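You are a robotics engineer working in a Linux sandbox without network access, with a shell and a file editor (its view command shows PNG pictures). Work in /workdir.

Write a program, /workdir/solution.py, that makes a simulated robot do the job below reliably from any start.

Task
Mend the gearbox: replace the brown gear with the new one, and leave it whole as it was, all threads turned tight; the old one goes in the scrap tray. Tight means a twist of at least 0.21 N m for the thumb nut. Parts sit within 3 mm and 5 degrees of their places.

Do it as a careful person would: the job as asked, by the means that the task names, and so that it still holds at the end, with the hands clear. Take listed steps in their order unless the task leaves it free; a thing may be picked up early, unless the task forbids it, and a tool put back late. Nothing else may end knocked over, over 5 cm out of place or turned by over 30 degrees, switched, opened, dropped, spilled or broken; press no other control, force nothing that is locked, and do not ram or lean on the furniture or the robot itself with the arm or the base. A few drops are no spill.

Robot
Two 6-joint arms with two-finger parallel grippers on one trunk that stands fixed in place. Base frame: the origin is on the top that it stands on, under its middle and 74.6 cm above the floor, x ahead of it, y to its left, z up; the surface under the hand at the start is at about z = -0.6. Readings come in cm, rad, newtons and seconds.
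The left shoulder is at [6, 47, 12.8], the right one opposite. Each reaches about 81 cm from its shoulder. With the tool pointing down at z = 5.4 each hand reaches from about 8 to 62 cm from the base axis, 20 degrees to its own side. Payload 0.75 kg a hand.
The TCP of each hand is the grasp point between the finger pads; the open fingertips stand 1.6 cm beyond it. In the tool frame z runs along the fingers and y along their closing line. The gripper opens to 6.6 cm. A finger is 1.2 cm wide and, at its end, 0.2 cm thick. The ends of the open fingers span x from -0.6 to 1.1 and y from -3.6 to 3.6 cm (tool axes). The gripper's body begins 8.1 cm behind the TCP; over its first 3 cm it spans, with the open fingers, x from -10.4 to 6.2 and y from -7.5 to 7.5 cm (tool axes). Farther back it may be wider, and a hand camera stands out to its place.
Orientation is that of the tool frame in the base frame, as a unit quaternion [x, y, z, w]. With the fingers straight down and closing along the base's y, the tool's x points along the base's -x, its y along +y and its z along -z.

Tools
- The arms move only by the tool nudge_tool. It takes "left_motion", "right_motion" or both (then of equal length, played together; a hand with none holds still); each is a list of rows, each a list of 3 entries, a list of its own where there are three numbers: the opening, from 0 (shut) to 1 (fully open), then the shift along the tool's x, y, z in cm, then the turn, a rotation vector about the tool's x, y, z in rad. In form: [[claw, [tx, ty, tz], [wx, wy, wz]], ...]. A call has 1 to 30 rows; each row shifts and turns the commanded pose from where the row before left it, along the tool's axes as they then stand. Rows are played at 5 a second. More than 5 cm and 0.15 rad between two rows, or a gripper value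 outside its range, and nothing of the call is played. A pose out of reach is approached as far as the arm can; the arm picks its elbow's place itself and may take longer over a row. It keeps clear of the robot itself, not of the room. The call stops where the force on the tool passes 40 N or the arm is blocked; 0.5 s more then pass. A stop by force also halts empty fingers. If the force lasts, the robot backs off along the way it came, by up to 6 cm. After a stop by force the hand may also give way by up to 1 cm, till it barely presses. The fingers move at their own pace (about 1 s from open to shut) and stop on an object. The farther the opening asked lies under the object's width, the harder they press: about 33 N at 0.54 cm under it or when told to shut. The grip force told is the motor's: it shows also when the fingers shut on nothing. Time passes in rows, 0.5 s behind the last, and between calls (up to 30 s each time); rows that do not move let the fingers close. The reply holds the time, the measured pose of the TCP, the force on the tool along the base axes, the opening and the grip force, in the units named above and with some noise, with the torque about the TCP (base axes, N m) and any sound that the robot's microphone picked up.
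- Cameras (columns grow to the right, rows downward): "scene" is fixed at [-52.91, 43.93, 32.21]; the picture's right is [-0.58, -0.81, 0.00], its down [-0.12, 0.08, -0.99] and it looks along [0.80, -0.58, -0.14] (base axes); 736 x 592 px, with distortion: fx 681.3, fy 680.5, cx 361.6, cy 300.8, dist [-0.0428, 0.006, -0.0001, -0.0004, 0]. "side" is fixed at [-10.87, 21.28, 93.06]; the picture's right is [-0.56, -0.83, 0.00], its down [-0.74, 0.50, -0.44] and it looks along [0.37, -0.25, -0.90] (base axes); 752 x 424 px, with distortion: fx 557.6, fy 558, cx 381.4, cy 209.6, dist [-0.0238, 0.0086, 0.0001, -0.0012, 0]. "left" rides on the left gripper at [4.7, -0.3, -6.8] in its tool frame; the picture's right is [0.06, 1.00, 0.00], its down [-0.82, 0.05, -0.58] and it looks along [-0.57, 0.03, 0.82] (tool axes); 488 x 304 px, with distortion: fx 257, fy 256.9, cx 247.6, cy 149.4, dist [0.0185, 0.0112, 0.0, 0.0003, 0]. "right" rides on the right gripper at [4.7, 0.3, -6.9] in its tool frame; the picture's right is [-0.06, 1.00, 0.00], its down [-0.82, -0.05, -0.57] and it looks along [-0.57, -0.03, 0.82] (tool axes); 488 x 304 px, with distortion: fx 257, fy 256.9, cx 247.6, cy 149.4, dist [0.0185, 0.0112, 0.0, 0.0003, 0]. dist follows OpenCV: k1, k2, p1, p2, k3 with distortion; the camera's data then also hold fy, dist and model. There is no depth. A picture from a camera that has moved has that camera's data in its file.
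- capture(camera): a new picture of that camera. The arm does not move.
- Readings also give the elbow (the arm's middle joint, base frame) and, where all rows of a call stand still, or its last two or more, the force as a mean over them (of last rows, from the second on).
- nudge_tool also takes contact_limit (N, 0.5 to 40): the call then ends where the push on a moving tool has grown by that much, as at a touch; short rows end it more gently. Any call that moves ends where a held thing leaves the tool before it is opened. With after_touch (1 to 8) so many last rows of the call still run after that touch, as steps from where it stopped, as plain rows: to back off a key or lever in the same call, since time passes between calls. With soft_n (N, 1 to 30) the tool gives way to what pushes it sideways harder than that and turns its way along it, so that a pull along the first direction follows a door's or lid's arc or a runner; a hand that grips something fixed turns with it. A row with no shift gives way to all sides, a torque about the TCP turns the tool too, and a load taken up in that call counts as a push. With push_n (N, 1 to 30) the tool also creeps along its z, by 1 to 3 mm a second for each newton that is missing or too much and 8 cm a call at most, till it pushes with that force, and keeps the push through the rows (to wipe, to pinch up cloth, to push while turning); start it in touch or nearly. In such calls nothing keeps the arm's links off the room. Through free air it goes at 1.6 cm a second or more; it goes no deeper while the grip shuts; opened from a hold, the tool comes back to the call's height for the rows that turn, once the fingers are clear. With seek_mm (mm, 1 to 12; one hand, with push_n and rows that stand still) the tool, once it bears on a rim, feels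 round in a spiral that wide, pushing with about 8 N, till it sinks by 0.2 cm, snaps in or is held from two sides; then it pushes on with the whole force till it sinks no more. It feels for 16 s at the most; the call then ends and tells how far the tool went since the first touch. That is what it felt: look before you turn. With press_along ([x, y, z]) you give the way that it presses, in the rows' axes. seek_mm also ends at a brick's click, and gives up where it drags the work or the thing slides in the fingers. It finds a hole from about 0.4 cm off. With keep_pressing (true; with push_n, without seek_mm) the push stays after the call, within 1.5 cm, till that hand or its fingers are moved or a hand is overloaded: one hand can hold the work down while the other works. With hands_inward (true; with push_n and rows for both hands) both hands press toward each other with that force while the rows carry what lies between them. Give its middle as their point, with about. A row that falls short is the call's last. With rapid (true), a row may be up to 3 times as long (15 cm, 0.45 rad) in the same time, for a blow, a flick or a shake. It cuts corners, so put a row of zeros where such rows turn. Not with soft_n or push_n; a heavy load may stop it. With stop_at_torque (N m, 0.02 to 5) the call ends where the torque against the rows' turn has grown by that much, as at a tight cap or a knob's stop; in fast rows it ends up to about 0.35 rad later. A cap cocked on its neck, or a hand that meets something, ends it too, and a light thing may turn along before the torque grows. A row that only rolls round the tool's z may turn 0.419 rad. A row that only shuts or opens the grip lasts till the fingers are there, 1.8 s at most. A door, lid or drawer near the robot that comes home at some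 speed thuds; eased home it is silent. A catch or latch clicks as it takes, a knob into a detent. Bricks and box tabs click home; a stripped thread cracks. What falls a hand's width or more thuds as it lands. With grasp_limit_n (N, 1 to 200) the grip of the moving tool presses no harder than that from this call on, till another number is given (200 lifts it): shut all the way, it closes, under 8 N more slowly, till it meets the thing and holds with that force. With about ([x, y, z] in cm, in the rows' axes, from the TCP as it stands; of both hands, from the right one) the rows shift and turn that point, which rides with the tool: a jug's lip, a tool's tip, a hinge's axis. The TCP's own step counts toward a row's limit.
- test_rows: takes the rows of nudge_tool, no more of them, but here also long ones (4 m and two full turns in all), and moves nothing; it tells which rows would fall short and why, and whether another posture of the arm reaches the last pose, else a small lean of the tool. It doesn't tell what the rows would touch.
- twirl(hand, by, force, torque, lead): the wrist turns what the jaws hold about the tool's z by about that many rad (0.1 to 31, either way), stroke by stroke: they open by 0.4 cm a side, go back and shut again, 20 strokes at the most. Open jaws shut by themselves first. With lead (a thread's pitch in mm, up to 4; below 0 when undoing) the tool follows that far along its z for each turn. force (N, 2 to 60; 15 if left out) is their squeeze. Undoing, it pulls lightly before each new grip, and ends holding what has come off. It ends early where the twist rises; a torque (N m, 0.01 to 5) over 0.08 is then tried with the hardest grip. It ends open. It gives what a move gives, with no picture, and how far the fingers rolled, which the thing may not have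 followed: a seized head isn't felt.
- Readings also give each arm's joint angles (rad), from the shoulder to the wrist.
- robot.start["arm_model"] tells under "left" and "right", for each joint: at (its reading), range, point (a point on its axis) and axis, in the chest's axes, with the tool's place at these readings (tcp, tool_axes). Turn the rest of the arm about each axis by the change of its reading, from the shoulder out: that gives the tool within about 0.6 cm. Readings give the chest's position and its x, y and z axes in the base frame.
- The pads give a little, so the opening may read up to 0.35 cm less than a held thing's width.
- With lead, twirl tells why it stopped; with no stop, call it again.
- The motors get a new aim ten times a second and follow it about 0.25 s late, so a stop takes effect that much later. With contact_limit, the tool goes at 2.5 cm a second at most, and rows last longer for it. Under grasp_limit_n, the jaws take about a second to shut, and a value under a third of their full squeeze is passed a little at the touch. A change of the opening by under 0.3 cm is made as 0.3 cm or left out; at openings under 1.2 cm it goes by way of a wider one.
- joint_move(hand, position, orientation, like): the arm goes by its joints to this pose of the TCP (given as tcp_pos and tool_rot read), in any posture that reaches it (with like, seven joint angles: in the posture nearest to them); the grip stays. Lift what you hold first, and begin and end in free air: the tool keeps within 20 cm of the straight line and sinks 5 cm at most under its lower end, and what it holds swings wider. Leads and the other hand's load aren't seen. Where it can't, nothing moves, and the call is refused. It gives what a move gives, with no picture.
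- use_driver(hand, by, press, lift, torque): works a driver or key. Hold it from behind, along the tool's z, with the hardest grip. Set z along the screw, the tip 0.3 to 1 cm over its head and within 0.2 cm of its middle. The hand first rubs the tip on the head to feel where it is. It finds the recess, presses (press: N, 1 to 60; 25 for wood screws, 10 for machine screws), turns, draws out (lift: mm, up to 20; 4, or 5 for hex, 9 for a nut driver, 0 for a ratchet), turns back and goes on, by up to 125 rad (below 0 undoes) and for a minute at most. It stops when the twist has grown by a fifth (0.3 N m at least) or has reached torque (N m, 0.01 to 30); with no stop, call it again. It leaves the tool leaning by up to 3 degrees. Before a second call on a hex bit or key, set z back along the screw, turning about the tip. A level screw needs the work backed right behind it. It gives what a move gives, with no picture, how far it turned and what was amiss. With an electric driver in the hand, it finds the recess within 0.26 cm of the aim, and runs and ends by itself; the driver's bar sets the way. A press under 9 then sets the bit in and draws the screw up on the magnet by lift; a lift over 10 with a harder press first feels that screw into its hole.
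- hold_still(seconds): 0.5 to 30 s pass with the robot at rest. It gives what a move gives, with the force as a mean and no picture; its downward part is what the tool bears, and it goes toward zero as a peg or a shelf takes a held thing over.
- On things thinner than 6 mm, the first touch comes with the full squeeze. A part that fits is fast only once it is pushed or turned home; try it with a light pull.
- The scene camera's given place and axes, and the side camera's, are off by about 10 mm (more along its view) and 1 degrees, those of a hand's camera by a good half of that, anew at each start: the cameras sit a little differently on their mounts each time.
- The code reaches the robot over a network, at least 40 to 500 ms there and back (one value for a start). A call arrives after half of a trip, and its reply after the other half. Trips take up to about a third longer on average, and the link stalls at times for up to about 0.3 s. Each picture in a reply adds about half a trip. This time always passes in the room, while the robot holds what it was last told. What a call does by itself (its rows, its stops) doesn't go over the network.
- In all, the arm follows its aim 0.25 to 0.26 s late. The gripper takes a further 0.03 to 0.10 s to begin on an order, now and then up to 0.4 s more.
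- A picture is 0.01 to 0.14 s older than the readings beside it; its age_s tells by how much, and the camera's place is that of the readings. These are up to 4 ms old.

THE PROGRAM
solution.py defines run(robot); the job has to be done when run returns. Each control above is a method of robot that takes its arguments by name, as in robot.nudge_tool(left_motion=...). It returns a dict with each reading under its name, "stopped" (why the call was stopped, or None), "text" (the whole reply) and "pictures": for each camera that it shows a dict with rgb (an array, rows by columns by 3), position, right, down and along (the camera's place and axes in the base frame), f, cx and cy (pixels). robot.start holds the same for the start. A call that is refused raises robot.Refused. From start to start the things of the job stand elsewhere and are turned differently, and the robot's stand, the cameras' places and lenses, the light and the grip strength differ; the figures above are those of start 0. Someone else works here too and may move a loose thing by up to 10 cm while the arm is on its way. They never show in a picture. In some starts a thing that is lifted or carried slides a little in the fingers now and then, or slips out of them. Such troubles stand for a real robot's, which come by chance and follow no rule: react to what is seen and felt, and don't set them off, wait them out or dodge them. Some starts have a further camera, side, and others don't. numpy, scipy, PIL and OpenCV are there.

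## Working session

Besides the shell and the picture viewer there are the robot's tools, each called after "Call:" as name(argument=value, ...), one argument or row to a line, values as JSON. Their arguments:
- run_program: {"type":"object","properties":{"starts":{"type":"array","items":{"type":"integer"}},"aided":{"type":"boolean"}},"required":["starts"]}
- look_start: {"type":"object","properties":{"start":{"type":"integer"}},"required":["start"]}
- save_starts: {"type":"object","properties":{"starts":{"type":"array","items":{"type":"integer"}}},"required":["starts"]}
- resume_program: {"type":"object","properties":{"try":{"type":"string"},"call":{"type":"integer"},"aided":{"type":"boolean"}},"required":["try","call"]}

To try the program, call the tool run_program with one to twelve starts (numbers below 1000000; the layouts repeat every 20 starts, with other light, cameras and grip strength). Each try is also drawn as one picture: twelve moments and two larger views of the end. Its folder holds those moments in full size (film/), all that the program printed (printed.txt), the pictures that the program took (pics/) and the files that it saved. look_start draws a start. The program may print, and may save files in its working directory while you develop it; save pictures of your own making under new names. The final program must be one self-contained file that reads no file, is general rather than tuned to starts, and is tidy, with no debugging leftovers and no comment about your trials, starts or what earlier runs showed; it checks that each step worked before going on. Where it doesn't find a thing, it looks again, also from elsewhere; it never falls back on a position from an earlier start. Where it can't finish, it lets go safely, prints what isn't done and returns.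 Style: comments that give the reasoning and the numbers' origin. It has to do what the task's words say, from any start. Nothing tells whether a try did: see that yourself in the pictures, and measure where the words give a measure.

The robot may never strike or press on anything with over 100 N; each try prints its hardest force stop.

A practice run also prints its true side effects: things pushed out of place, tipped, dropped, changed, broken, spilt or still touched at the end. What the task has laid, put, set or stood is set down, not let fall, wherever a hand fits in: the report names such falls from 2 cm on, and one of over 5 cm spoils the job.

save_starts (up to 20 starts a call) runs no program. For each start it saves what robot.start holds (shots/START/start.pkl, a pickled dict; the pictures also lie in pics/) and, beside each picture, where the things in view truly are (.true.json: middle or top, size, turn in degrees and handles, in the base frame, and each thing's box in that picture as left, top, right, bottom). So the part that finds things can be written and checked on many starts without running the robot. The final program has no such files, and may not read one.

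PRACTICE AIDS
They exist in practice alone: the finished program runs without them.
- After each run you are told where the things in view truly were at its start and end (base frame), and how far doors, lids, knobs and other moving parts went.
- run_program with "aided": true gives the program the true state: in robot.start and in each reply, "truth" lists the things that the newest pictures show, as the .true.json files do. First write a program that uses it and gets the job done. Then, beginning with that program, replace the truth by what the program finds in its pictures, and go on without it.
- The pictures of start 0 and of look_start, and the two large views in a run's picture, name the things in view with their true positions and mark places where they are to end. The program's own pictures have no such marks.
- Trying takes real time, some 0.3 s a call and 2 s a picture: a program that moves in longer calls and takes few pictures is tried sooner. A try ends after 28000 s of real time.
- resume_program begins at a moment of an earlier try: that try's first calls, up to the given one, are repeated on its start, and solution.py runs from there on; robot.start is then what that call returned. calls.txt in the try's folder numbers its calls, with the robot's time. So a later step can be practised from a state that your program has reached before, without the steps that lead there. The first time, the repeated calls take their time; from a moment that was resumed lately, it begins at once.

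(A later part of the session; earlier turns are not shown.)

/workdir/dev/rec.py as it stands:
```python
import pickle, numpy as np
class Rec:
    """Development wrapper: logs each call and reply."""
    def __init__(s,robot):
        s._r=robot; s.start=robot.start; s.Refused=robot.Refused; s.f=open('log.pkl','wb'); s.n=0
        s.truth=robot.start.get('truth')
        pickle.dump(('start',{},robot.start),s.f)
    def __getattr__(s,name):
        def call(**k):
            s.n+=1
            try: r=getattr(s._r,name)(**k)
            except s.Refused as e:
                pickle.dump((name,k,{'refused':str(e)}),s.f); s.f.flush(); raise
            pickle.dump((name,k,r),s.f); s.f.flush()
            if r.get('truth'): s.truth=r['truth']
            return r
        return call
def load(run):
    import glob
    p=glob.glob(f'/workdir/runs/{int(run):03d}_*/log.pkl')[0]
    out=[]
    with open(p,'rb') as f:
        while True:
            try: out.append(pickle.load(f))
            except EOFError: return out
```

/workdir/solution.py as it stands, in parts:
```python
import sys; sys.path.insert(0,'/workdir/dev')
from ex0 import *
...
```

View /workdir/v/a.png

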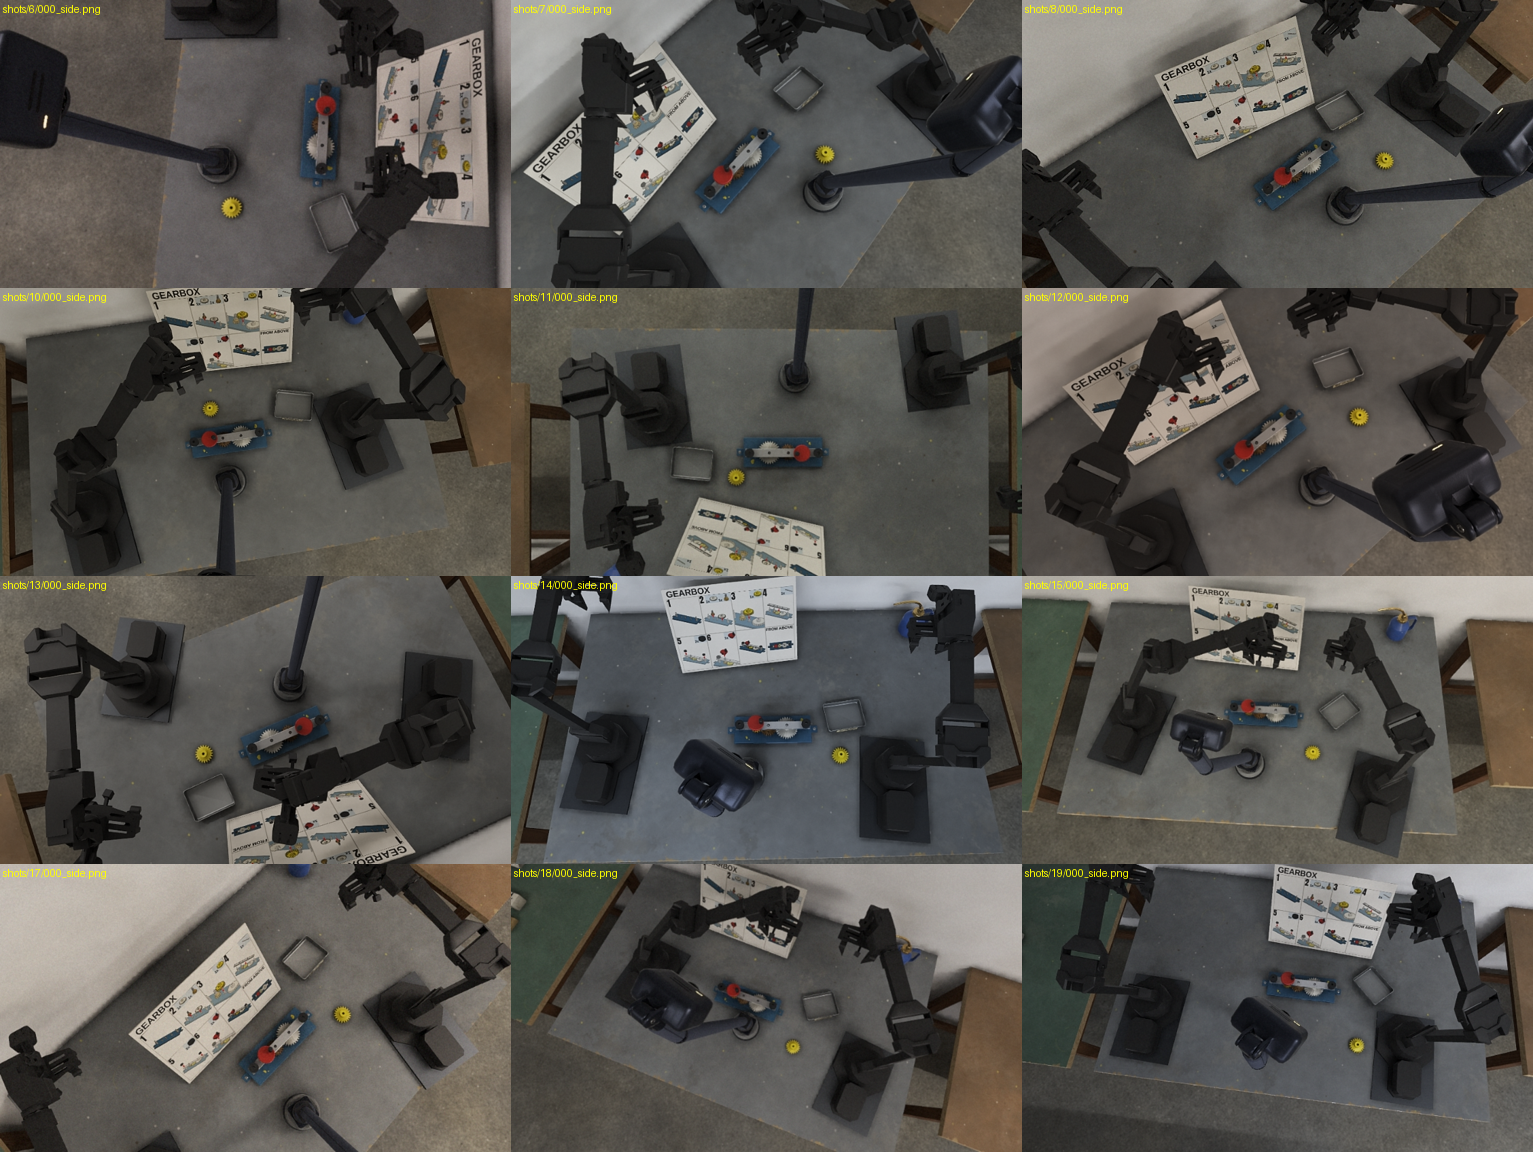

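View /workdir/v/s.png

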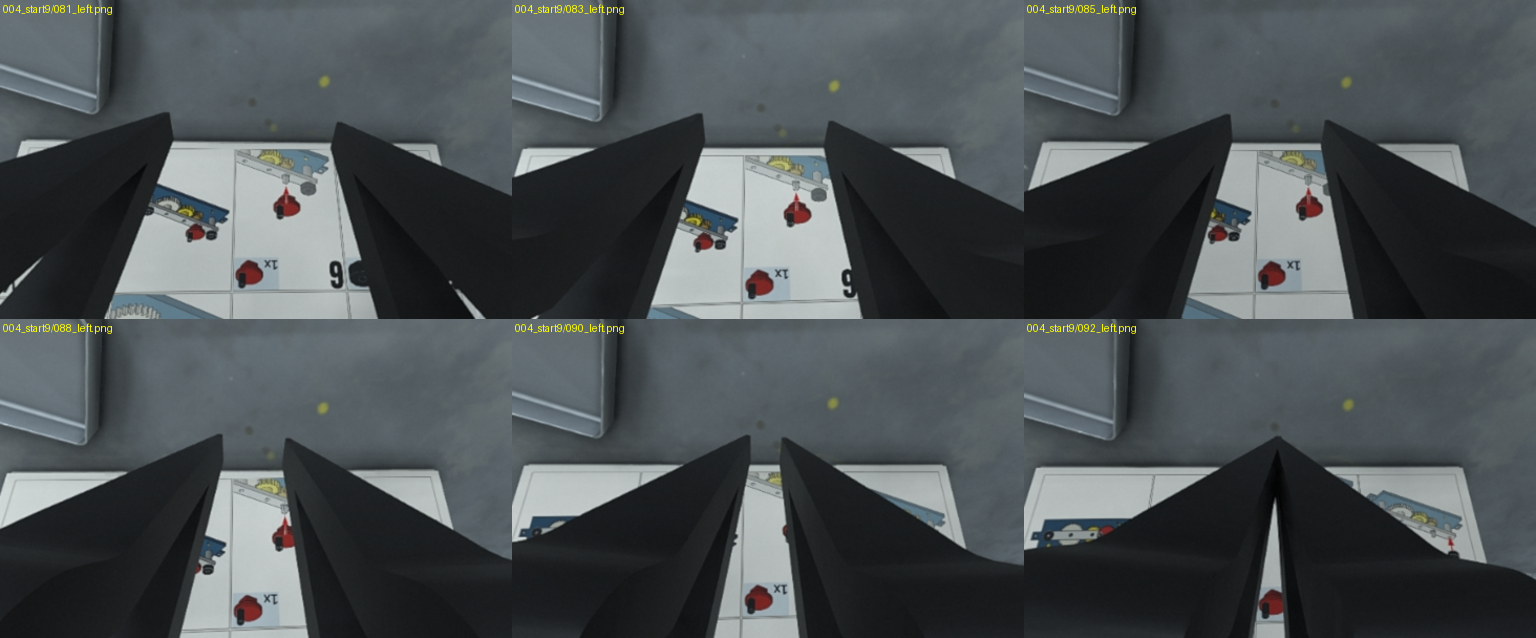

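```bash
mkdir -p /workdir/dev/src; cd /workdir/dev/src; cat > 10_math.py <<'E'
import re

import cv2
import numpy as np
from scipy import ndimage
from scipy.spatial.transform import Rotation

# ----------------------------------------------------------------------------
# Poses are 4 x 4 matrices. Lengths are in cm, angles in rad.
# ----------------------------------------------------------------------------

DEG = np.pi / 180
DOWN = np.diag([-1.0, 1.0, -1.0, 1.0])  # fingers down, closing along y
inv = np.linalg.inv
norm = np.linalg.norm


def pose(position=(0, 0, 0), turn=(0, 0, 0)):
    """A pose from a position and a rotation vector."""
    result = np.eye(4)
    result[:3, :3] = cv2.Rodrigues(np.array(turn, float))[0]
    result[:3, 3] = position
    return result


def upright(x=0.0, y=0.0, z=0.0, yaw=0.0):
    return pose((x, y, z), (0, 0, yaw))


def turn_of(frame):
    return Rotation.from_matrix(frame[:3, :3]).as_rotvec()


def yaw_of(frame):
    """Heading, read off the y axis so that it also serves a downward tool."""
    return np.arctan2(-frame[0, 1], frame[1, 1])


def tilt_of(frame):
    return np.arccos(np.clip(frame[2, 2], -1, 1))


def gap(goal, now):
    """The shift and the turn, along the outer axes, from one pose to another."""
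    return np.r_[goal[:3, 3] - now[:3, 3], turn_of(goal[:3, :3] @ now[:3, :3].T)]


def nudged(frame, step):
    """The reverse of gap."""
    result = pose(turn=step[3:]) @ frame
    result[:3, 3] = frame[:3, 3] + step[:3]
    return result


def raised(frame, by):
    return upright(z=by) @ frame


def carry(frame, points):
    return np.asarray(points, float) @ frame[:3, :3].T + frame[:3, 3]


def wrap(angle, period=2 * np.pi):
    return (angle + period / 2) % period - period / 2


def unit(vectors):
    return vectors / np.maximum(norm(vectors, axis=-1, keepdims=True), 1e-9)
E
cat > 20_shape.py <<'E'
# ----------------------------------------------------------------------------
# Shapes: unions of convex solids, whose outlines are matched to the pictures.
# ----------------------------------------------------------------------------

TABLE, BLUE, RED, YELLOW, BROWN, WHITE, STEEL, BLACK, HOLE, FINGER, UNSURE = range(11)

# Typical RGB of each material in a hand camera, with the table's grey as 1.
COLOURS = np.array([
    (1.0, 1.0, 1.0), (0.42, 0.75, 1.02), (1.65, 0.45, 0.43), (1.55, 1.35, 0.3),
    (0.95, 0.62, 0.33), (1.8, 1.8, 1.7), (1.6, 1.6, 1.6), (0.42, 0.42, 0.42),
    (0.15, 0.15, 0.15), (0.3, 0.3, 0.3), (1.0, 1.0, 1.0)])


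def lathe(material, profile, x=0.0, y=0.0, sides=24):
    """A round solid from its (radius, height) profile, bottom first."""
    angles = np.arange(sides) * 2 * np.pi / sides
    return material, np.array([
        np.c_[x + r * np.cos(angles), y + r * np.sin(angles), np.full(sides, z)]
        for r, z in profile])


def rod(material, radius, low, high, x=0.0, y=0.0, sides=16):
    return lathe(material, [(radius, low), (radius, high)], x, y, sides)


def prism(material, corners, low, high):
    return material, np.array([np.c_[corners, np.full(len(corners), z)] for z in (low, high)])


def block(material, half_x, half_y, low, high, x=0.0, y=0.0, bevel=0.0):
    """A box; a bevel stands in for its rounded top and bottom edges."""
    signs = np.array([(1, 1), (-1, 1), (-1, -1), (1, -1)])
    levels = [(0, low), (0, high)]
    if bevel:
        levels = [(bevel, low), (0, low + bevel), (0, high - bevel), (bevel, high)]
    return material, np.array([
        np.c_[signs * (half_x - inset, half_y - inset) + (x, y), np.full(4, z)]
        for inset, z in levels])


def hole(radius, height, x=0.0):
    """A bore's mouth, as a dark film on the face."""
    return rod(HOLE, radius, height - 0.004, height + 0.004, x)


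class Shape:
    """Convex solids, each given as a material and a stack of vertex rings."""

    def __init__(self, solids):
        vertices, planes, edges, self.first_face = [], [], [], []
        for number, (_, rings) in enumerate(solids):
            levels, sides = rings.shape[:2]
            v0, f0 = len(vertices), len(planes)
            self.first_face.append(f0)
            vertices.extend(rings.reshape(-1, 3))
            middle = rings.mean((0, 1))
            faces = [rings[0], rings[-1]]
            for level in range(levels):
                for side in range(sides):
                    after, before = (side + 1) % sides, (side - 1) % sides
                    here, wall = v0 + level * sides, f0 + 2 + level * sides
                    below = wall - sides + side if level else f0
                    above = wall + side if level < levels - 1 else f0 + 1
                    edges.append((here + side, here + after, below, above, number))
                    if level < levels - 1:
                        faces.append(np.r_[rings[level, [side, after]],
                                           rings[level + 1, [after, side]]])
                        edges.append((here + side, here + sides + side, wall + before, above, number))
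            for face in faces:
                centre = face.mean(0)
                normal = unit(np.cross(face - centre, np.roll(face, -1, 0) - centre).sum(0))
                normal *= np.sign(normal @ (centre - middle))
                planes.append(np.r_[normal, normal @ centre])
        self.vertices, self.planes, self.edges = map(np.array, (vertices, planes, edges))
        self.materials = np.array([material for material, _ in solids])
        self.middles = np.array([rings.mean((0, 1)) for _, rings in solids])
        self.low, self.high = self.vertices.min(0), self.vertices.max(0)

    def outline(self, eye):
        """The edges between a face turned to the eye and one turned away."""
        front = self.planes[:, :3] @ eye > self.planes[:, 3]
        return self.edges[front[self.edges[:, 2]] != front[self.edges[:, 3]]]

    def cast(self, eye, rays):
        """For each ray the depth of its first hit (inf for none) and the solid hit."""
        depth, solid = np.full(len(rays), np.inf), np.zeros(len(rays), int)
        with np.errstate(divide="ignore", invalid="ignore"):
            a, b = (self.low - eye) / rays, (self.high - eye) / rays
            near = np.minimum(a, b).max(1) < np.maximum(a, b).min(1)
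            if near.any():
                slope = (self.planes[:, :3] @ rays[near].T).astype(np.float32)
                reach = (self.planes[:, 3] - self.planes[:, :3] @ eye).astype(np.float32)[:, None] / slope
                enter = np.maximum.reduceat(np.where(slope < 0, reach, -np.inf), self.first_face)
                leave = np.minimum.reduceat(np.where(slope >= 0, reach, np.inf), self.first_face)
                enter[(enter > leave) | (leave < 0)] = np.inf
                depth[near], solid[near] = enter.min(0), enter.argmin(0)
        return depth, solid
E
cat > 30_view.py <<'E'
# ----------------------------------------------------------------------------
# Pictures
# ----------------------------------------------------------------------------

def features(rgb):
    """Log brightness and two hue axes: shadows change only the first."""
    red, green, blue = np.moveaxis(rgb, -1, 0)
    total = red + green + blue + 0.25  # the offset calms the grain of dark pixels
    return np.stack([0.3 * np.log(total), 1.5 * (red - blue) / total,
                     (2 * green - red - blue) / total], -1)


LOOKS = features(COLOURS)


class View:
    """One picture, scaled so that the grey table is (1, 1, 1)."""

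    def __init__(self, picture, grey=None):
        raw = np.asarray(picture["rgb"], np.float32)
        self.size = np.array(raw.shape[1::-1])
        self.focal = np.array([picture["f"], picture.get("fy", picture["f"])])
        self.centre = np.array([picture["cx"], picture["cy"]])
        self.lens = np.array(picture.get("dist", np.zeros(5)), float)
        axes = np.array([picture["right"], picture["down"], picture["along"]]).T
        self.camera = pose(picture["position"], turn_of(axes))
        self.grey = self.find_grey(raw) if grey is None else grey
        self.rgb = (raw / self.grey).astype(np.float32)
        self.features = features(cv2.GaussianBlur(self.rgb, (0, 0), 0.7))

    def find_grey(self, raw):
        """The table is the commonest dull colour that is not as dark as the robot."""
        pixels = np.mgrid[0:self.size[0]:4, 0:self.size[1]:4].reshape(2, -1).T
        spots = self.on_level(pixels, 0.0)
        colours = raw[pixels[:, 1], pixels[:, 0]]
        light = colours.mean(1)
        dull = (np.ptp(colours, axis=1) < 0.4 * light) & (light > 0.3 * np.percentile(light, 95))
        near = dull & (norm(spots[:, :2] - (15, 0), axis=1) < 45)
        keep = near if near.sum() > 200 else light > np.median(light) - 1
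        # The white leaflet may outnumber the table, so stay in the darker part.
        keep &= light <= 1.35 * np.percentile(light[keep], 25)
        return np.maximum(np.median(colours[keep], 0), 10)

    def project(self, points):
        """Pixels of points that are given in the camera's frame."""
        flat = np.clip(points[..., :2] / np.maximum(points[..., 2:], 0.2), -2.5, 2.5)
        x, y = flat[..., :1], flat[..., 1:]
        k1, k2, p1, p2, k3 = self.lens
        r2 = x * x + y * y
        flat = flat * (1 + r2 * (k1 + r2 * (k2 + r2 * k3)) + 2 * p1 * y + 2 * p2 * x) + r2 * (p2, p1)
        return flat * self.focal + self.centre

    def pixels_of(self, points):
        return self.project(carry(inv(self.camera), points))

    def rays(self, pixels):
        """Rays in the camera's frame, of depth 1."""
        matrix = np.diag([*self.focal, 1.0])
        matrix[:2, 2] = self.centre
        flat = cv2.undistortPoints(np.array(pixels, float).reshape(-1, 1, 2), matrix, self.lens)
        return np.c_[flat[:, 0], np.ones(len(flat))]

    def on_level(self, pixels, height):
        """Where the pixels' rays meet a level plane (far off if they do not)."""
        rays = self.rays(pixels) @ self.camera[:3, :3].T
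        reach = (height - self.camera[2, 3]) / np.minimum(rays[:, 2:], -1e-3)
        return self.camera[:3, 3] + rays * reach

    def inside(self, pixels, margin=2):
        return ((pixels > margin) & (pixels < self.size - 1 - margin)).all(-1)

    @staticmethod
    def sample(image, pixels):
        return cv2.remap(image, pixels.astype(np.float32), None, cv2.INTER_LINEAR,
                         borderMode=cv2.BORDER_REPLICATE)

    def cast(self, bodies, pixels):
        """Body number (-1: none), solid, material and depth seen at each pixel.

        A body is a shape with its pose in the camera's frame.
        """
        count = len(pixels)
        body, solid = np.full(count, -1), np.zeros(count, int)
        material, depth = np.full(count, TABLE), np.full(count, np.inf)
        rays = self.rays(pixels) if count else np.zeros((0, 3))
        for number, (shape, place) in enumerate(bodies):
            reach, hit = shape.cast(inv(place)[:3, 3], rays @ place[:3, :3])
            nearer = reach < depth
            body[nearer], solid[nearer], depth[nearer] = number, hit[nearer], reach[nearer]
            material[nearer] = shape.materials[hit[nearer]]
        return body, solid, material, depth


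class Outline:
    """Points on the visible outline of some bodies, and the edges found near them."""

    def __init__(self, view, bodies, chosen, reach):
        """Search reach pixels to either side of the chosen bodies' outlines."""
        spacing = 3.0 if reach < 6 else 5.0
        pieces = [self.trace(view, number, *bodies[number], spacing) for number in chosen]
        body, solid, points, pixels, normals, depth, where = map(np.concatenate, zip(*pieces))
        within = view.cast(bodies, pixels - 0.6 * normals)
        keep = (within[0] == body) & ((within[1] == solid) | (abs(within[3] - depth) < 0.1))
        body, points, pixels, normals, depth, where, inner = (
            values[keep] for values in (body, points, pixels, normals, depth, where, within[2]))
        # An edge counts where two unlike materials meet, each wider than the blur.
        deeper = view.cast(bodies, pixels - 2.2 * normals)[2]
        _, _, outer, behind = view.cast(bodies, pixels + 0.6 * normals)
        farther = view.cast(bodies, pixels + 2.2 * normals)[2]
        contrast = LOOKS[inner] - LOOKS[outer]
        keep = ((deeper == inner) & (farther == outer) & (behind > depth - 0.3)
                & (inner != UNSURE) & (outer != UNSURE) & (norm(contrast, axis=1) > 0.12))
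        self.body, self.points, self.pixels, self.normals, self.where, self.inner, self.outer = (
            values[keep] for values in (body, points, pixels, normals, where, inner, outer))
        self.offsets, self.weights = np.zeros(0), np.zeros(0)
        if keep.any():
            self.search(view, contrast[keep], reach)
        self.found = self.pixels + self.normals * self.offsets[:, None]

    @staticmethod
    def trace(view, number, shape, place, spacing):
        edges = shape.outline(inv(place)[:3, 3])
        ends = view.project(carry(place, shape.vertices))[edges[:, :2]]
        lengths = np.minimum(norm(ends[:, 1] - ends[:, 0], axis=1), 900) + 1e-9
        total = np.cumsum(lengths)
        marks = np.arange(spacing / 2, total[-1] if len(total) else 0, spacing)
        index = np.searchsorted(total, marks)
        share = 1 - (total[index] - marks) / lengths[index]
        edges = edges[index]
        first, second = shape.vertices[edges[:, 0]], shape.vertices[edges[:, 1]]
        points = first + share[:, None] * (second - first)
        seen = carry(place, points)
        pixels = view.project(seen)
        along = unit(view.project(carry(place, points + 0.01 * unit(second - first))) - pixels)
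        normals = along[:, ::-1] * (1, -1)
        inward = view.project(carry(place, points + 0.01 * (shape.middles[edges[:, 4]] - points))) - pixels
        normals *= -np.sign((normals * inward).sum(1))[:, None]
        keep = view.inside(pixels, 4) & (seen[:, 2] > 1)
        return [values[keep] for values in (
            np.full(len(points), number), edges[:, 4], points, pixels, normals, seen[:, 2],
            np.c_[edges[:, :2], share])]

    def search(self, view, contrast, reach):
        step = 0.5 if reach < 10 else 1.0
        offsets = np.arange(-reach - 2, reach + 2 + step / 2, step)
        lines = self.pixels[:, None] + offsets[:, None] * self.normals[:, None]
        # Where the hue differs, trust it rather than the shading.
        coloured = norm(contrast[:, 1:], axis=1) > 0.2
        aim = contrast * np.where(coloured[:, None], (0.3, 1, 1), 1)
        profile = (view.sample(view.features, lines) * aim[:, None]).sum(2)
        profile /= (aim * contrast).sum(1)[:, None]
        blur = max(0.7, reach / 10)
        fall = -ndimage.gaussian_filter1d(profile, blur / step, order=1, mode="nearest") / step
        fall *= 2.5 * np.hypot(blur, 1.2)  # now about 1 at an edge of the expected contrast
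        peaks = (fall >= np.roll(fall, 1, 1)) & (fall > np.roll(fall, -1, 1)) & (abs(offsets) <= reach)
        merit = np.where(peaks, np.minimum(fall, 0.9), 0) * np.exp(-0.7 * (offsets / reach) ** 2)
        best = merit.argmax(1)
        rows = np.arange(len(best))
        self.offsets = offsets[best]
        self.weights = np.clip((fall[rows, best] - 0.2) / 0.3, 0, 1) * peaks[rows, best]
        # Ratios shift a blurred edge to its darker side; the plain colours do not.
        near = np.arange(-2.5, 2.6, 0.5)
        for _ in range(2):
            lines = self.pixels[:, None] + (self.offsets[:, None] + near)[..., None] * self.normals[:, None]
            colours = view.sample(view.rgb, lines)
            change = colours[:, :2].mean(1) - colours[:, -2:].mean(1)
            change -= 0.7 * coloured[:, None] * change.mean(1, keepdims=True)
            slope = np.maximum(-np.diff((colours * change[:, None]).sum(2)), 0) ** 2 + 1e-12
            self.offsets = self.offsets + slope @ (near[:-1] + 0.25) / slope.sum(1)

    def misfit(self, view, places):
        """Each point's distance from its edge in pixels, and how that changes.

        The change is per shift and per turn of the point about the camera,
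        along the camera's axes.
        """
        places = np.asarray(places)[self.body]
        seen = np.einsum("nij,nj->ni", places[:, :3, :3], self.points) + places[:, :3, 3]
        error = ((self.found - view.project(seen)) * self.normals).sum(1)
        across = self.normals * view.focal / seen[:, 2:]
        pull = np.c_[across, -(across * seen[:, :2]).sum(1) / seen[:, 2]]
        return error, np.c_[pull, np.cross(seen, pull)]
E
cd ..; cat > lib.py <<'E'
import glob,sys,os
sys.path.insert(0,'/workdir/dev')
for _f in sorted(glob.glob('/workdir/dev/src/[1-9]*.py')): exec(compile(open(_f).read(),_f,'exec'))
from rec import load
np.set_printoptions(precision=2,suppress=True,linewidth=200)
def draw(view,ols,scale=2,text=''):
    im=np.clip(view.rgb*95,0,255).astype(np.uint8); im=cv2.resize(im,None,fx=scale,fy=scale,interpolation=cv2.INTER_CUBIC)
    for o in ols:
        for p,f,w in zip(o.pixels,o.found,o.weights):
            a=tuple(np.round((p+.5)*scale-.5).astype(int).tolist());b=tuple(np.round((f+.5)*scale-.5).astype(int).tolist())
            if w>0: cv2.line(im,a,b,(255,0,255),1)
            cv2.circle(im,a,1,(0,255,0) if w>0 else (255,128,0),-1)
    cv2.putText(im,text,(4,14),0,.5,(255,255,0),1)
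    return im
def tile(ims,cols,out='/workdir/v/s.png'):
    ims=list(ims)
    while len(ims)%cols: ims.append(np.zeros_like(ims[0]))
    cv2.imwrite(out,np.vstack([np.hstack(ims[i:i+cols]) for i in range(0,len(ims),cols)])[...,::-1])
def tr(r,name):
    return [t for t in r['truth'] if t['name']==name]
def true_box(r):
    n=sorted([np.array(t['centre']) for t in tr(r,'thumb nut')],key=lambda c:-c[1]);c=(n[0]+n[1])/2;u=n[1]-n[0]
    return upright(c[0],c[1],c[2]-5.8,np.arctan2(u[1],u[0]))
E
cat > geo.py <<'E'
from lib import *
D=dict(px=13.,py=4.5,ph=1.0,tx=15.,ty=1.0,th=.35,pr=.8,bx=12.2,by=1.3,bl=3.95,bh=4.95,hr=.45,nr=1.5,nl=5.45,nh=6.65,nhr=.38,ncr=.9,
 wr=2.6,wl=7.0,wh=8.0,wc=.2,wq=1.1,hx=1.8,hrad=.65,hh=10.4,gt=2.5,tw=.07,rw=.24,add=.22,ded=.3,hub=1.0,bev=.04,pbev=.05)
def gear(D,mat,n):
    r=n/8;out=[rod(mat,r-D['ded']+.02,0,D['gt']-1.4,sides=n),rod(mat,D['hub'],1,2.4,sides=24)]
    for i in range(n):
        c=carry(upright(yaw=2*np.pi*i/n),[(r-D['ded']-.05,-D['rw'],0),(r+D['add'],-D['tw'],0),(r+D['add'],D['tw'],0),(r-D['ded']-.05,D['rw'],0)])[:,:2]
        out.append(prism(mat,c,0,D['gt']-1.4))
    return out
def solids(D):
    base=[block(BLUE,D['px'],D['py'],0,D['ph'],bevel=D['pbev']),block(BLUE,D['tx'],D['ty'],0,D['th'])]+[rod(UNSURE,D['pr'],1,3.95,x) for x in(-10.8,10.8)]+[rod(UNSURE,.55,.3,.65,x) for x in(-14,14)]
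    bar=[block(STEEL,D['bx'],D['by'],D['bl'],D['bh'],bevel=D['bev'])]+[hole(D['hr'],D['bh'],x) for x in(-1.45,4.6)]
    nut=[rod(BLACK,D['nr'],D['nl'],D['nh'],sides=12),rod(BLACK,D['ncr'],4.95,5.6),hole(D['nhr'],D['nh'])]
    wheel=[lathe(RED,[(D['wr']-D['wc'],D['wl']),(D['wr'],D['wl']+D['wc']),(D['wr'],D['wh']-D['wc']),(D['wr']-D['wc'],D['wh'])],sides=40),block(RED,D['wq'],D['wq'],5.2,7.2),lathe(BLACK,[(D['hrad'],7.9),(D['hrad'],D['hh']-.2),(D['hrad']-.2,D['hh'])],D['hx'])]
    return [base,bar,nut,nut,wheel,gear(D,YELLOW,12),gear(D,BROWN,20),gear(D,WHITE,28)]
OFF=[(0,0),(0,0),(-10.8,0),(10.8,0),(-5.5,0),(-5.5,1.4),(-1.45,1.4),(4.6,1.4)]
def fit1(view,shapes,locs,X,chosen,sched=(30,30,15,8,4,3),extra=[]):
    X0=X.copy()
    for reach in sched:
        o=Outline(view,[(s,X@l) for s,l in zip(shapes,locs)]+extra,chosen,reach)
        for it in range(6):
            e,Jm=o.misfit(view,[X@l for l in locs])
            c=max(reach/(1+it),.6)
            w=o.weights/(1+(e/c)**2)**2/max(reach/3,1)**2
            d=X@inv(X0);pr=np.r_[d[:3,3],turn_of(d)];Pi=np.diag(1/np.r_[[1.]*3,[.05]*3]**2)
            H=(Jm.T*w)@Jm
            st=np.linalg.solve(H+Pi,(Jm.T*w)@e-Pi@pr);X=pose(st[:3],st[3:])@X
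    return X,o,H
def fing(w,side):
    return Shape([(FINGER,np.array([[(x0,side*w/2,z),(x1,side*w/2,z),(x1,side*(w/2+t),z),(x0,side*(w/2+t),z)] for x0,x1,t,z in((-.9,.9,.5,1.9),(-2.6,2.4,3,-6))]))])
E
cat > /tmp/b.py <<'E'
import sys; sys.path.insert(0,'/workdir/dev')
from geo import *
import time
L=load(4);G=true_box(L[0][2]);shapes=[Shape(s) for s in solids(D)];locs=[upright(x,0,z) for x,z in OFF]
ims=[]
caps=[i for i,(n,k,r) in enumerate(L) if n=='capture']
for i in [caps[j] for j in (1,8,13,18,21,26)]:
    t=time.time()
    v=View(L[i][2]['pictures']['left']);r=L[i-1][2];M=pose(r['left_tcp_pos'],Rotation.from_quat(r['left_tool_rot']).as_rotvec())
    ex=[(fing(5.8,s),inv(v.camera)@M) for s in(-1,1)]
    X,o,H=fit1(v,shapes,locs,inv(v.camera)@G,range(5),extra=ex)
    g=gap(G@inv(X),v.camera);print(i,v.grey,g[:3],g[3:]/DEG,time.time()-t)
    o=Outline(v,[(s,X@l) for s,l in zip(shapes,locs)]+ex,range(8),5)
    ims.append(draw(v,[o],1.7))
tile(ims,2)
E
python3 /tmp/b.py
```

```text
5 [81. 90. 94.] [-0.4   0.99 -1.66] [-1.04 -0.76  3.1 ] 0.05548286437988281
19 [ 95. 105. 111.] [ 0.15 -0.1  -2.11] [-2.32 -0.14  2.88] 0.05790090560913086
29 [ 89.  98. 103.] [ 0.34  0.09 -0.6 ] [-0.33  1.91  3.07] 0.05786848068237305
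39 [73.  83.  88.5] [ 0.67  0.17 -0.24] [-2.72 -0.01  1.35] 0.050019025802612305
45 [78. 88. 93.] [ 0.76  0.18 -0.47] [-2.72 -0.52  1.52] 0.044767141342163086
55 [ 86.  95. 100.] [ 0.36  0.25 -1.62] [-3.67  0.82  2.09] 0.06739592552185059
```

View /workdir/v/s.png

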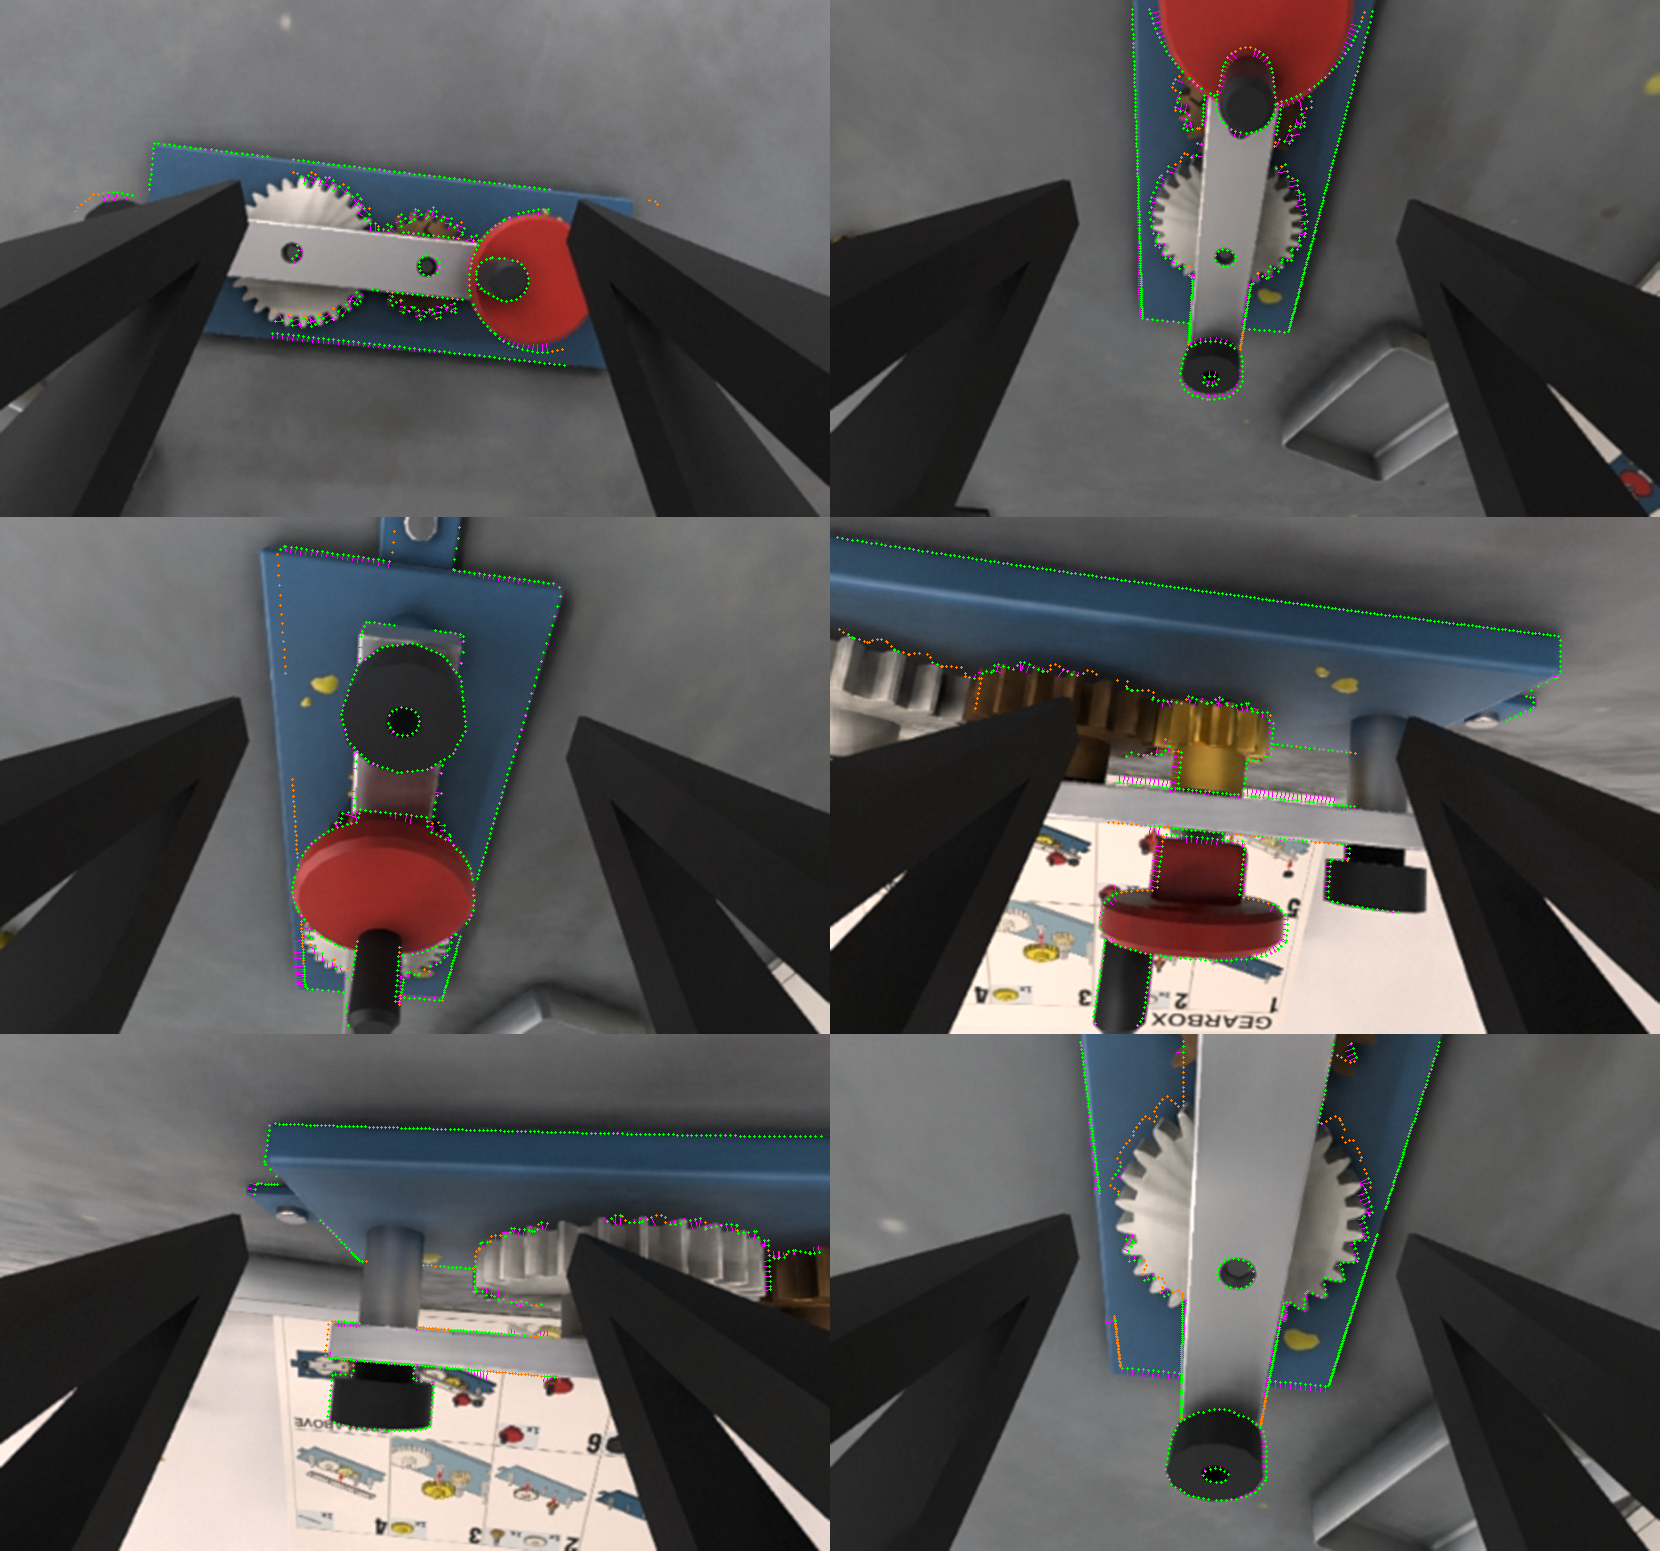

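```bash
cd /workdir/dev; cat > bundle.py <<'E'
from geo import *
def bundle(D,free,solids,items,sched,verbose=True):
    """items: dict(view,X,locs,chosen,extra,spin=[body ids with free yaw])"""
    for reach in sched:
        shapes=[Shape(s) for s in solids(D)]
        for it in items: it['o']=Outline(it['view'],[(s,it['X']@l) for s,l in zip(shapes,it['locs'])]+it['extra'],it['chosen'],reach)
        for k in range(4):
            def verts(D): return [np.concatenate([r.reshape(-1,3) for _,r in s]) for s in solids(D)]
            V=verts(D);dV=[[(a-b)/.01 for a,b in zip(verts({**D,f:D[f]+.01}),V)] for f in free]
            off=np.cumsum([0]+[len(v) for v in V]);V=np.concatenate(V);dV=[np.concatenate(d) for d in dV]
            S=np.eye(len(free))*30;b=np.zeros(len(free));back=[];E=[]
            for it in items:
                o=it['o'];i0=o.where[:,0].astype(int)+off[o.body];i1=o.where[:,1].astype(int)+off[o.body];t=o.where[:,2:]
                o.points=V[i0]*(1-t)+V[i1]*t
                P=np.array([it['X']@l for l in it['locs']]);e,Jm=o.misfit(it['view'],P)
                pl=np.einsum('ni,nij->nj',Jm[:,:3],P[o.body][:,:3,:3])
                Jd=np.array([(pl*(d[i0]*(1-t)+d[i1]*t)).sum(1) for d in dV]).reshape(len(free),len(e)).T
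                Js=[(o.body==s)*np.cross(o.points,pl)[:,2] for s in it['spin']]
                Jm=np.c_[Jm,np.array(Js).reshape(len(Js),len(e)).T]
                w=o.weights/(1+(e/max(reach/(1+k),1))**2)**2
                A=(Jm.T*w)@Jm+np.diag([10]*3+[1000]*(3+len(Js)));B=(Jm.T*w)@Jd;g=(Jm.T*w)@e
                Ai=inv(A);S+=(Jd.T*w)@Jd-B.T@Ai@B;b+=(Jd.T*w)@e-B.T@Ai@g;back.append((Ai,B,g));E.append(e[o.weights>0]);it['H']=A[:6,:6];it['e']=e
            d=np.linalg.solve(S,b) if free else np.zeros(0)
            for f,x in zip(free,d): D[f]+=x
            for it,(Ai,B,g) in zip(items,back):
                st=Ai@(g-B@d);it['X']=pose(st[:3],st[3:6])@it['X']
                for s,a in zip(it['spin'],st[6:]): it['locs'][s]=it['locs'][s]@upright(yaw=a)
        if verbose: print(reach,np.median(abs(np.concatenate(E))).round(3),end='; ')
    print({f:round(float(D[f]),3) for f in free})
def meas(r,h): return pose(r[h+'_tcp_pos'],Rotation.from_quat(r[h+'_tool_rot']).as_rotvec())
E
cat > /tmp/b.py <<'E'
import sys; sys.path.insert(0,'/workdir/dev')
from bundle import *
import pickle
D.update(py=4.7,wr=2.55,px=12.8,ty=1.1)
allit=[]
for run in (4,3):
  L=load(4) if run==4 else None
  if run==3: continue
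  G=true_box(L[0][2]);shapes=[Shape(s) for s in solids(D)]
  caps=[i for i,(n,k,r) in enumerate(L) if n=='capture'][:28];items=[]
  for i in caps:
    locs=[upright(x,0,z) for x,z in OFF]
    v=View(L[i][2]['pictures']['left']);r=L[i-1][2];M=meas(r,'left')
    ex=[(fing(5.8,s),inv(v.camera)@M) for s in(-1,1)]
    X,o,H=fit1(v,shapes,locs,inv(v.camera)@G,range(5),extra=ex)
    for b,n in((5,12),(6,20),(7,28)):
        best=[]
        for ph in np.arange(6)/6*2*np.pi/n:
            ll=list(locs);ll[b]=locs[b]@upright(yaw=ph)
            o=Outline(v,[(s,X@l) for s,l in zip(shapes,ll)]+ex,[b],3);best.append(((o.weights*np.exp(-o.offsets**2/4)).sum(),ph))
        locs[b]=locs[b]@upright(yaw=max(best)[1])
    items.append(dict(view=v,X=X,locs=locs,chosen=range(5),extra=ex,spin=[2,3,4,5,6,7],r=r))
  fr='px py ph tx ty th hr nr nl nhr ncr wr wl wh wq hx hrad hh by'.split()
  bundle(D,fr,solids,items,[12,12,8,8,5,5,3,3])
  for it in items: it['chosen']=range(8)
  bundle(D,fr+'gt tw rw add ded hub wc'.split(),solids,items,[4,3,3,3,2,2])
  for it in items:
    g=gap(G@inv(it['X']),it['view'].camera);print(g[:3],g[3:]/DEG,np.median(abs(it['e'])).round(2),np.array([yaw_of(l) for l in it['locs'][2:]])/DEG)
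  pickle.dump((G,L[0][2],[(it['r'],it['view'].camera,it['X'],it['H']) for it in items]),open('/tmp/poses4.pkl','wb'))
  for a in range(10):
    for b in range(10):
      e=np.concatenate([it['e'][(it['o'].inner==a)&(it['o'].outer==b)&(it['o'].weights>0)] for it in items]);n=sum(((it['o'].inner==a)&(it['o'].outer==b)).sum() for it in items)
      if len(e)>60: print(a,b,n,len(e),np.median(e).round(2),np.median(abs(e)).round(2))
E
python3 /tmp/b.py
```

```text
12 0.225; 12 0.216; 8 0.193; 8 0.188; 5 0.167; 5 0.166; 3 0.153; 3 0.153; {'px': 12.956, 'py': 4.788, 'ph': 0.945, 'tx': 15.182, 'ty': 1.162, 'th': 0.34, 'hr': 0.464, 'nr': 1.494, 'nl': 5.41, 'nhr': 0.421, 'ncr': 0.896, 'wr': 2.594, 'wl': 6.895, 'wh': 7.903, 'wq': 1.246, 'hx': 1.705, 'hrad': 0.692, 'hh': 10.416, 'by': 1.293}
4 0.186; 3 0.174; 3 0.174; 3 0.174; 2 0.169; 2 0.169; {'px': 12.959, 'py': 4.784, 'ph': 0.945, 'tx': 15.184, 'ty': 1.162, 'th': 0.336, 'hr': 0.464, 'nr': 1.493, 'nl': 5.407, 'nhr': 0.421, 'ncr': 0.896, 'wr': 2.593, 'wl': 6.845, 'wh': 7.957, 'wq': 1.254, 'hx': 1.7, 'hrad': 0.692, 'hh': 10.414, 'by': 1.292, 'gt': 2.608, 'tw': 0.073, 'rw': 0.252, 'add': 0.218, 'ded': 0.304, 'hub': 1.105, 'wc': 0.257}
[-0.27 -0.01 -0.73] [ 1.29 -0.7   2.93] 0.15 [ 0.56 -1.94 -0.33 25.   -0.14  6.63]
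[-0.38  0.01 -0.65] [ 1.94 -0.49  2.52] 0.15 [-0.   -1.56  0.06 25.   -0.02  6.31]
[-0.09  0.02 -0.74] [ 0.73 -0.62  3.08] 0.15 [-0.14 -0.   -0.12 25.    0.31  6.48]
[ 0.06  0.08 -0.76] [ 0.58 -0.41  3.02] 0.14 [-1.04 -0.   -0.46 15.42 17.81 10.71]
[ 0.07  0.07 -0.78] [ 0.45 -0.6   3.01] 0.13 [-0.   -0.   -0.2  14.05 -0.22  6.15]
[ 0.11  0.03 -0.75] [ 0.16 -0.61  3.14] 0.16 [-0.6   0.85 -0.2  14.62  0.11  6.39]
[ 0.03  0.03 -0.78] [-0.06 -0.61  3.18] 0.16 [ 0.33 -0.11 -0.3  25.    0.36  6.45]
[ 0.06  0.04 -0.73] [-0.27 -0.42  3.21] 0.15 [-0.   -0.6  -0.1  25.    0.39  6.66]
[ 0.04  0.08 -0.76] [-0.48 -0.11  3.23] 0.16 [-0.    2.56  0.21 25.    0.09  6.45]
[ 0.    0.12 -0.79] [-0.47  0.2   3.28] 0.18 [-0.    2.92  0.47 25.   17.93  6.45]
[ 0.01  0.11 -0.8 ] [-0.21  0.37  3.1 ] 0.22 [-0.   -0.    0.29 25.   -0.32  6.16]
[ 0.05  0.12 -0.75] [0.11 0.49 3.16] 0.18 [ 0.41 -1.11  0.35 15.09 -0.09  6.31]
[ 0.01  0.07 -0.7 ] [-0.29 -0.15  3.23] 0.22 [-0.44 -1.08 -0.08 14.81 15.    6.46]
[ 0.02  0.06 -0.7 ] [-0.36 -0.03  3.22] 0.22 [ 0.   -0.    0.17 24.93 -0.24  6.37]
[ 0.03  0.04 -0.76] [-0.31 -0.44  3.25] 0.13 [-0.22 -0.   -8.04 16.36 15.   10.71]
[ 0.05  0.04 -0.77] [ 0.17 -0.61  3.19] 0.17 [ 0.46 -0.    3.18  2.3   6.15 10.71]
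[ 0.09 -0.01 -0.72] [ 0.37 -0.46  3.33] 0.18 [-0.85 -0.    0.24 12.64  4.88  4.51]
[ 0.55  0.15 -0.67] [-2.28 -1.67  1.86] 0.35 [-2.22 -0.   -5.11 12.69  6.04  9.08]
[ 0.52  0.12 -0.59] [-2.24 -1.31  1.94] 0.3 [ 0.48 -0.   -2.76 13.78  6.21  6.83]
[ 0.49  0.06 -0.48] [-2.32 -0.91  1.97] 0.37 [-0.   -0.   -2.   19.16  6.68 -5.51]
[0.11 0.03 2.67] [-3.44 11.01  1.98] 0.56 [-0.   -0.   -0.    5.38 12.16  9.73]
[ 0.52 -0.12 -0.59] [-1.99 -1.12  2.77] 0.38 [-0.    6.35 -0.   25.    1.86  4.19]
[ 0.18  0.06 -0.68] [ 0.13 -0.17  3.1 ] 0.18 [-0.   -0.9  -2.84 10.97  3.81  4.69]
[ 0.1   0.01 -0.73] [ 0.17 -0.53  3.16] 0.14 [-0.    0.1  -0.   25.   21.83  4.79]
[ 0.04 -0.   -0.72] [-0.14 -0.54  3.31] 0.15 [-0.   -0.18 -0.   25.   15.    4.94]
[ 0.03  0.06 -0.72] [-0.33 -0.14  3.34] 0.11 [-0.    0.16 -0.   25.   15.    5.01]
[ 0.02  0.09 -0.73] [-0.42 -0.09  3.23] 0.17 [-0.   -0.65 -0.   25.    3.7   4.88]
[ 0.09  0.05 -0.76] [ 0.22 -0.64  3.14] 0.17 [ 0.1   0.13 -2.17 12.    4.5   4.68]
1 0 4428 4357 0.02 0.14
2 0 416 363 -0.12 0.23
2 1 490 489 0.09 0.16
2 6 311 271 -0.19 0.22
3 1 243 221 0.02 0.31
4 1 1089 1020 -0.02 0.25
5 1 1699 1522 0.0 0.23
6 0 555 276 -0.07 0.52
6 1 1066 1017 0.03 0.14
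6 3 104 101 -0.12 0.26
6 4 468 453 -0.1 0.22
7 0 785 782 -0.03 0.12
7 1 196 193 0.07 0.19
7 2 408 407 -0.02 0.12
7 6 597 588 0.01 0.16
8 6 411 399 -0.02 0.11
8 7 331 323 -0.03 0.14
```

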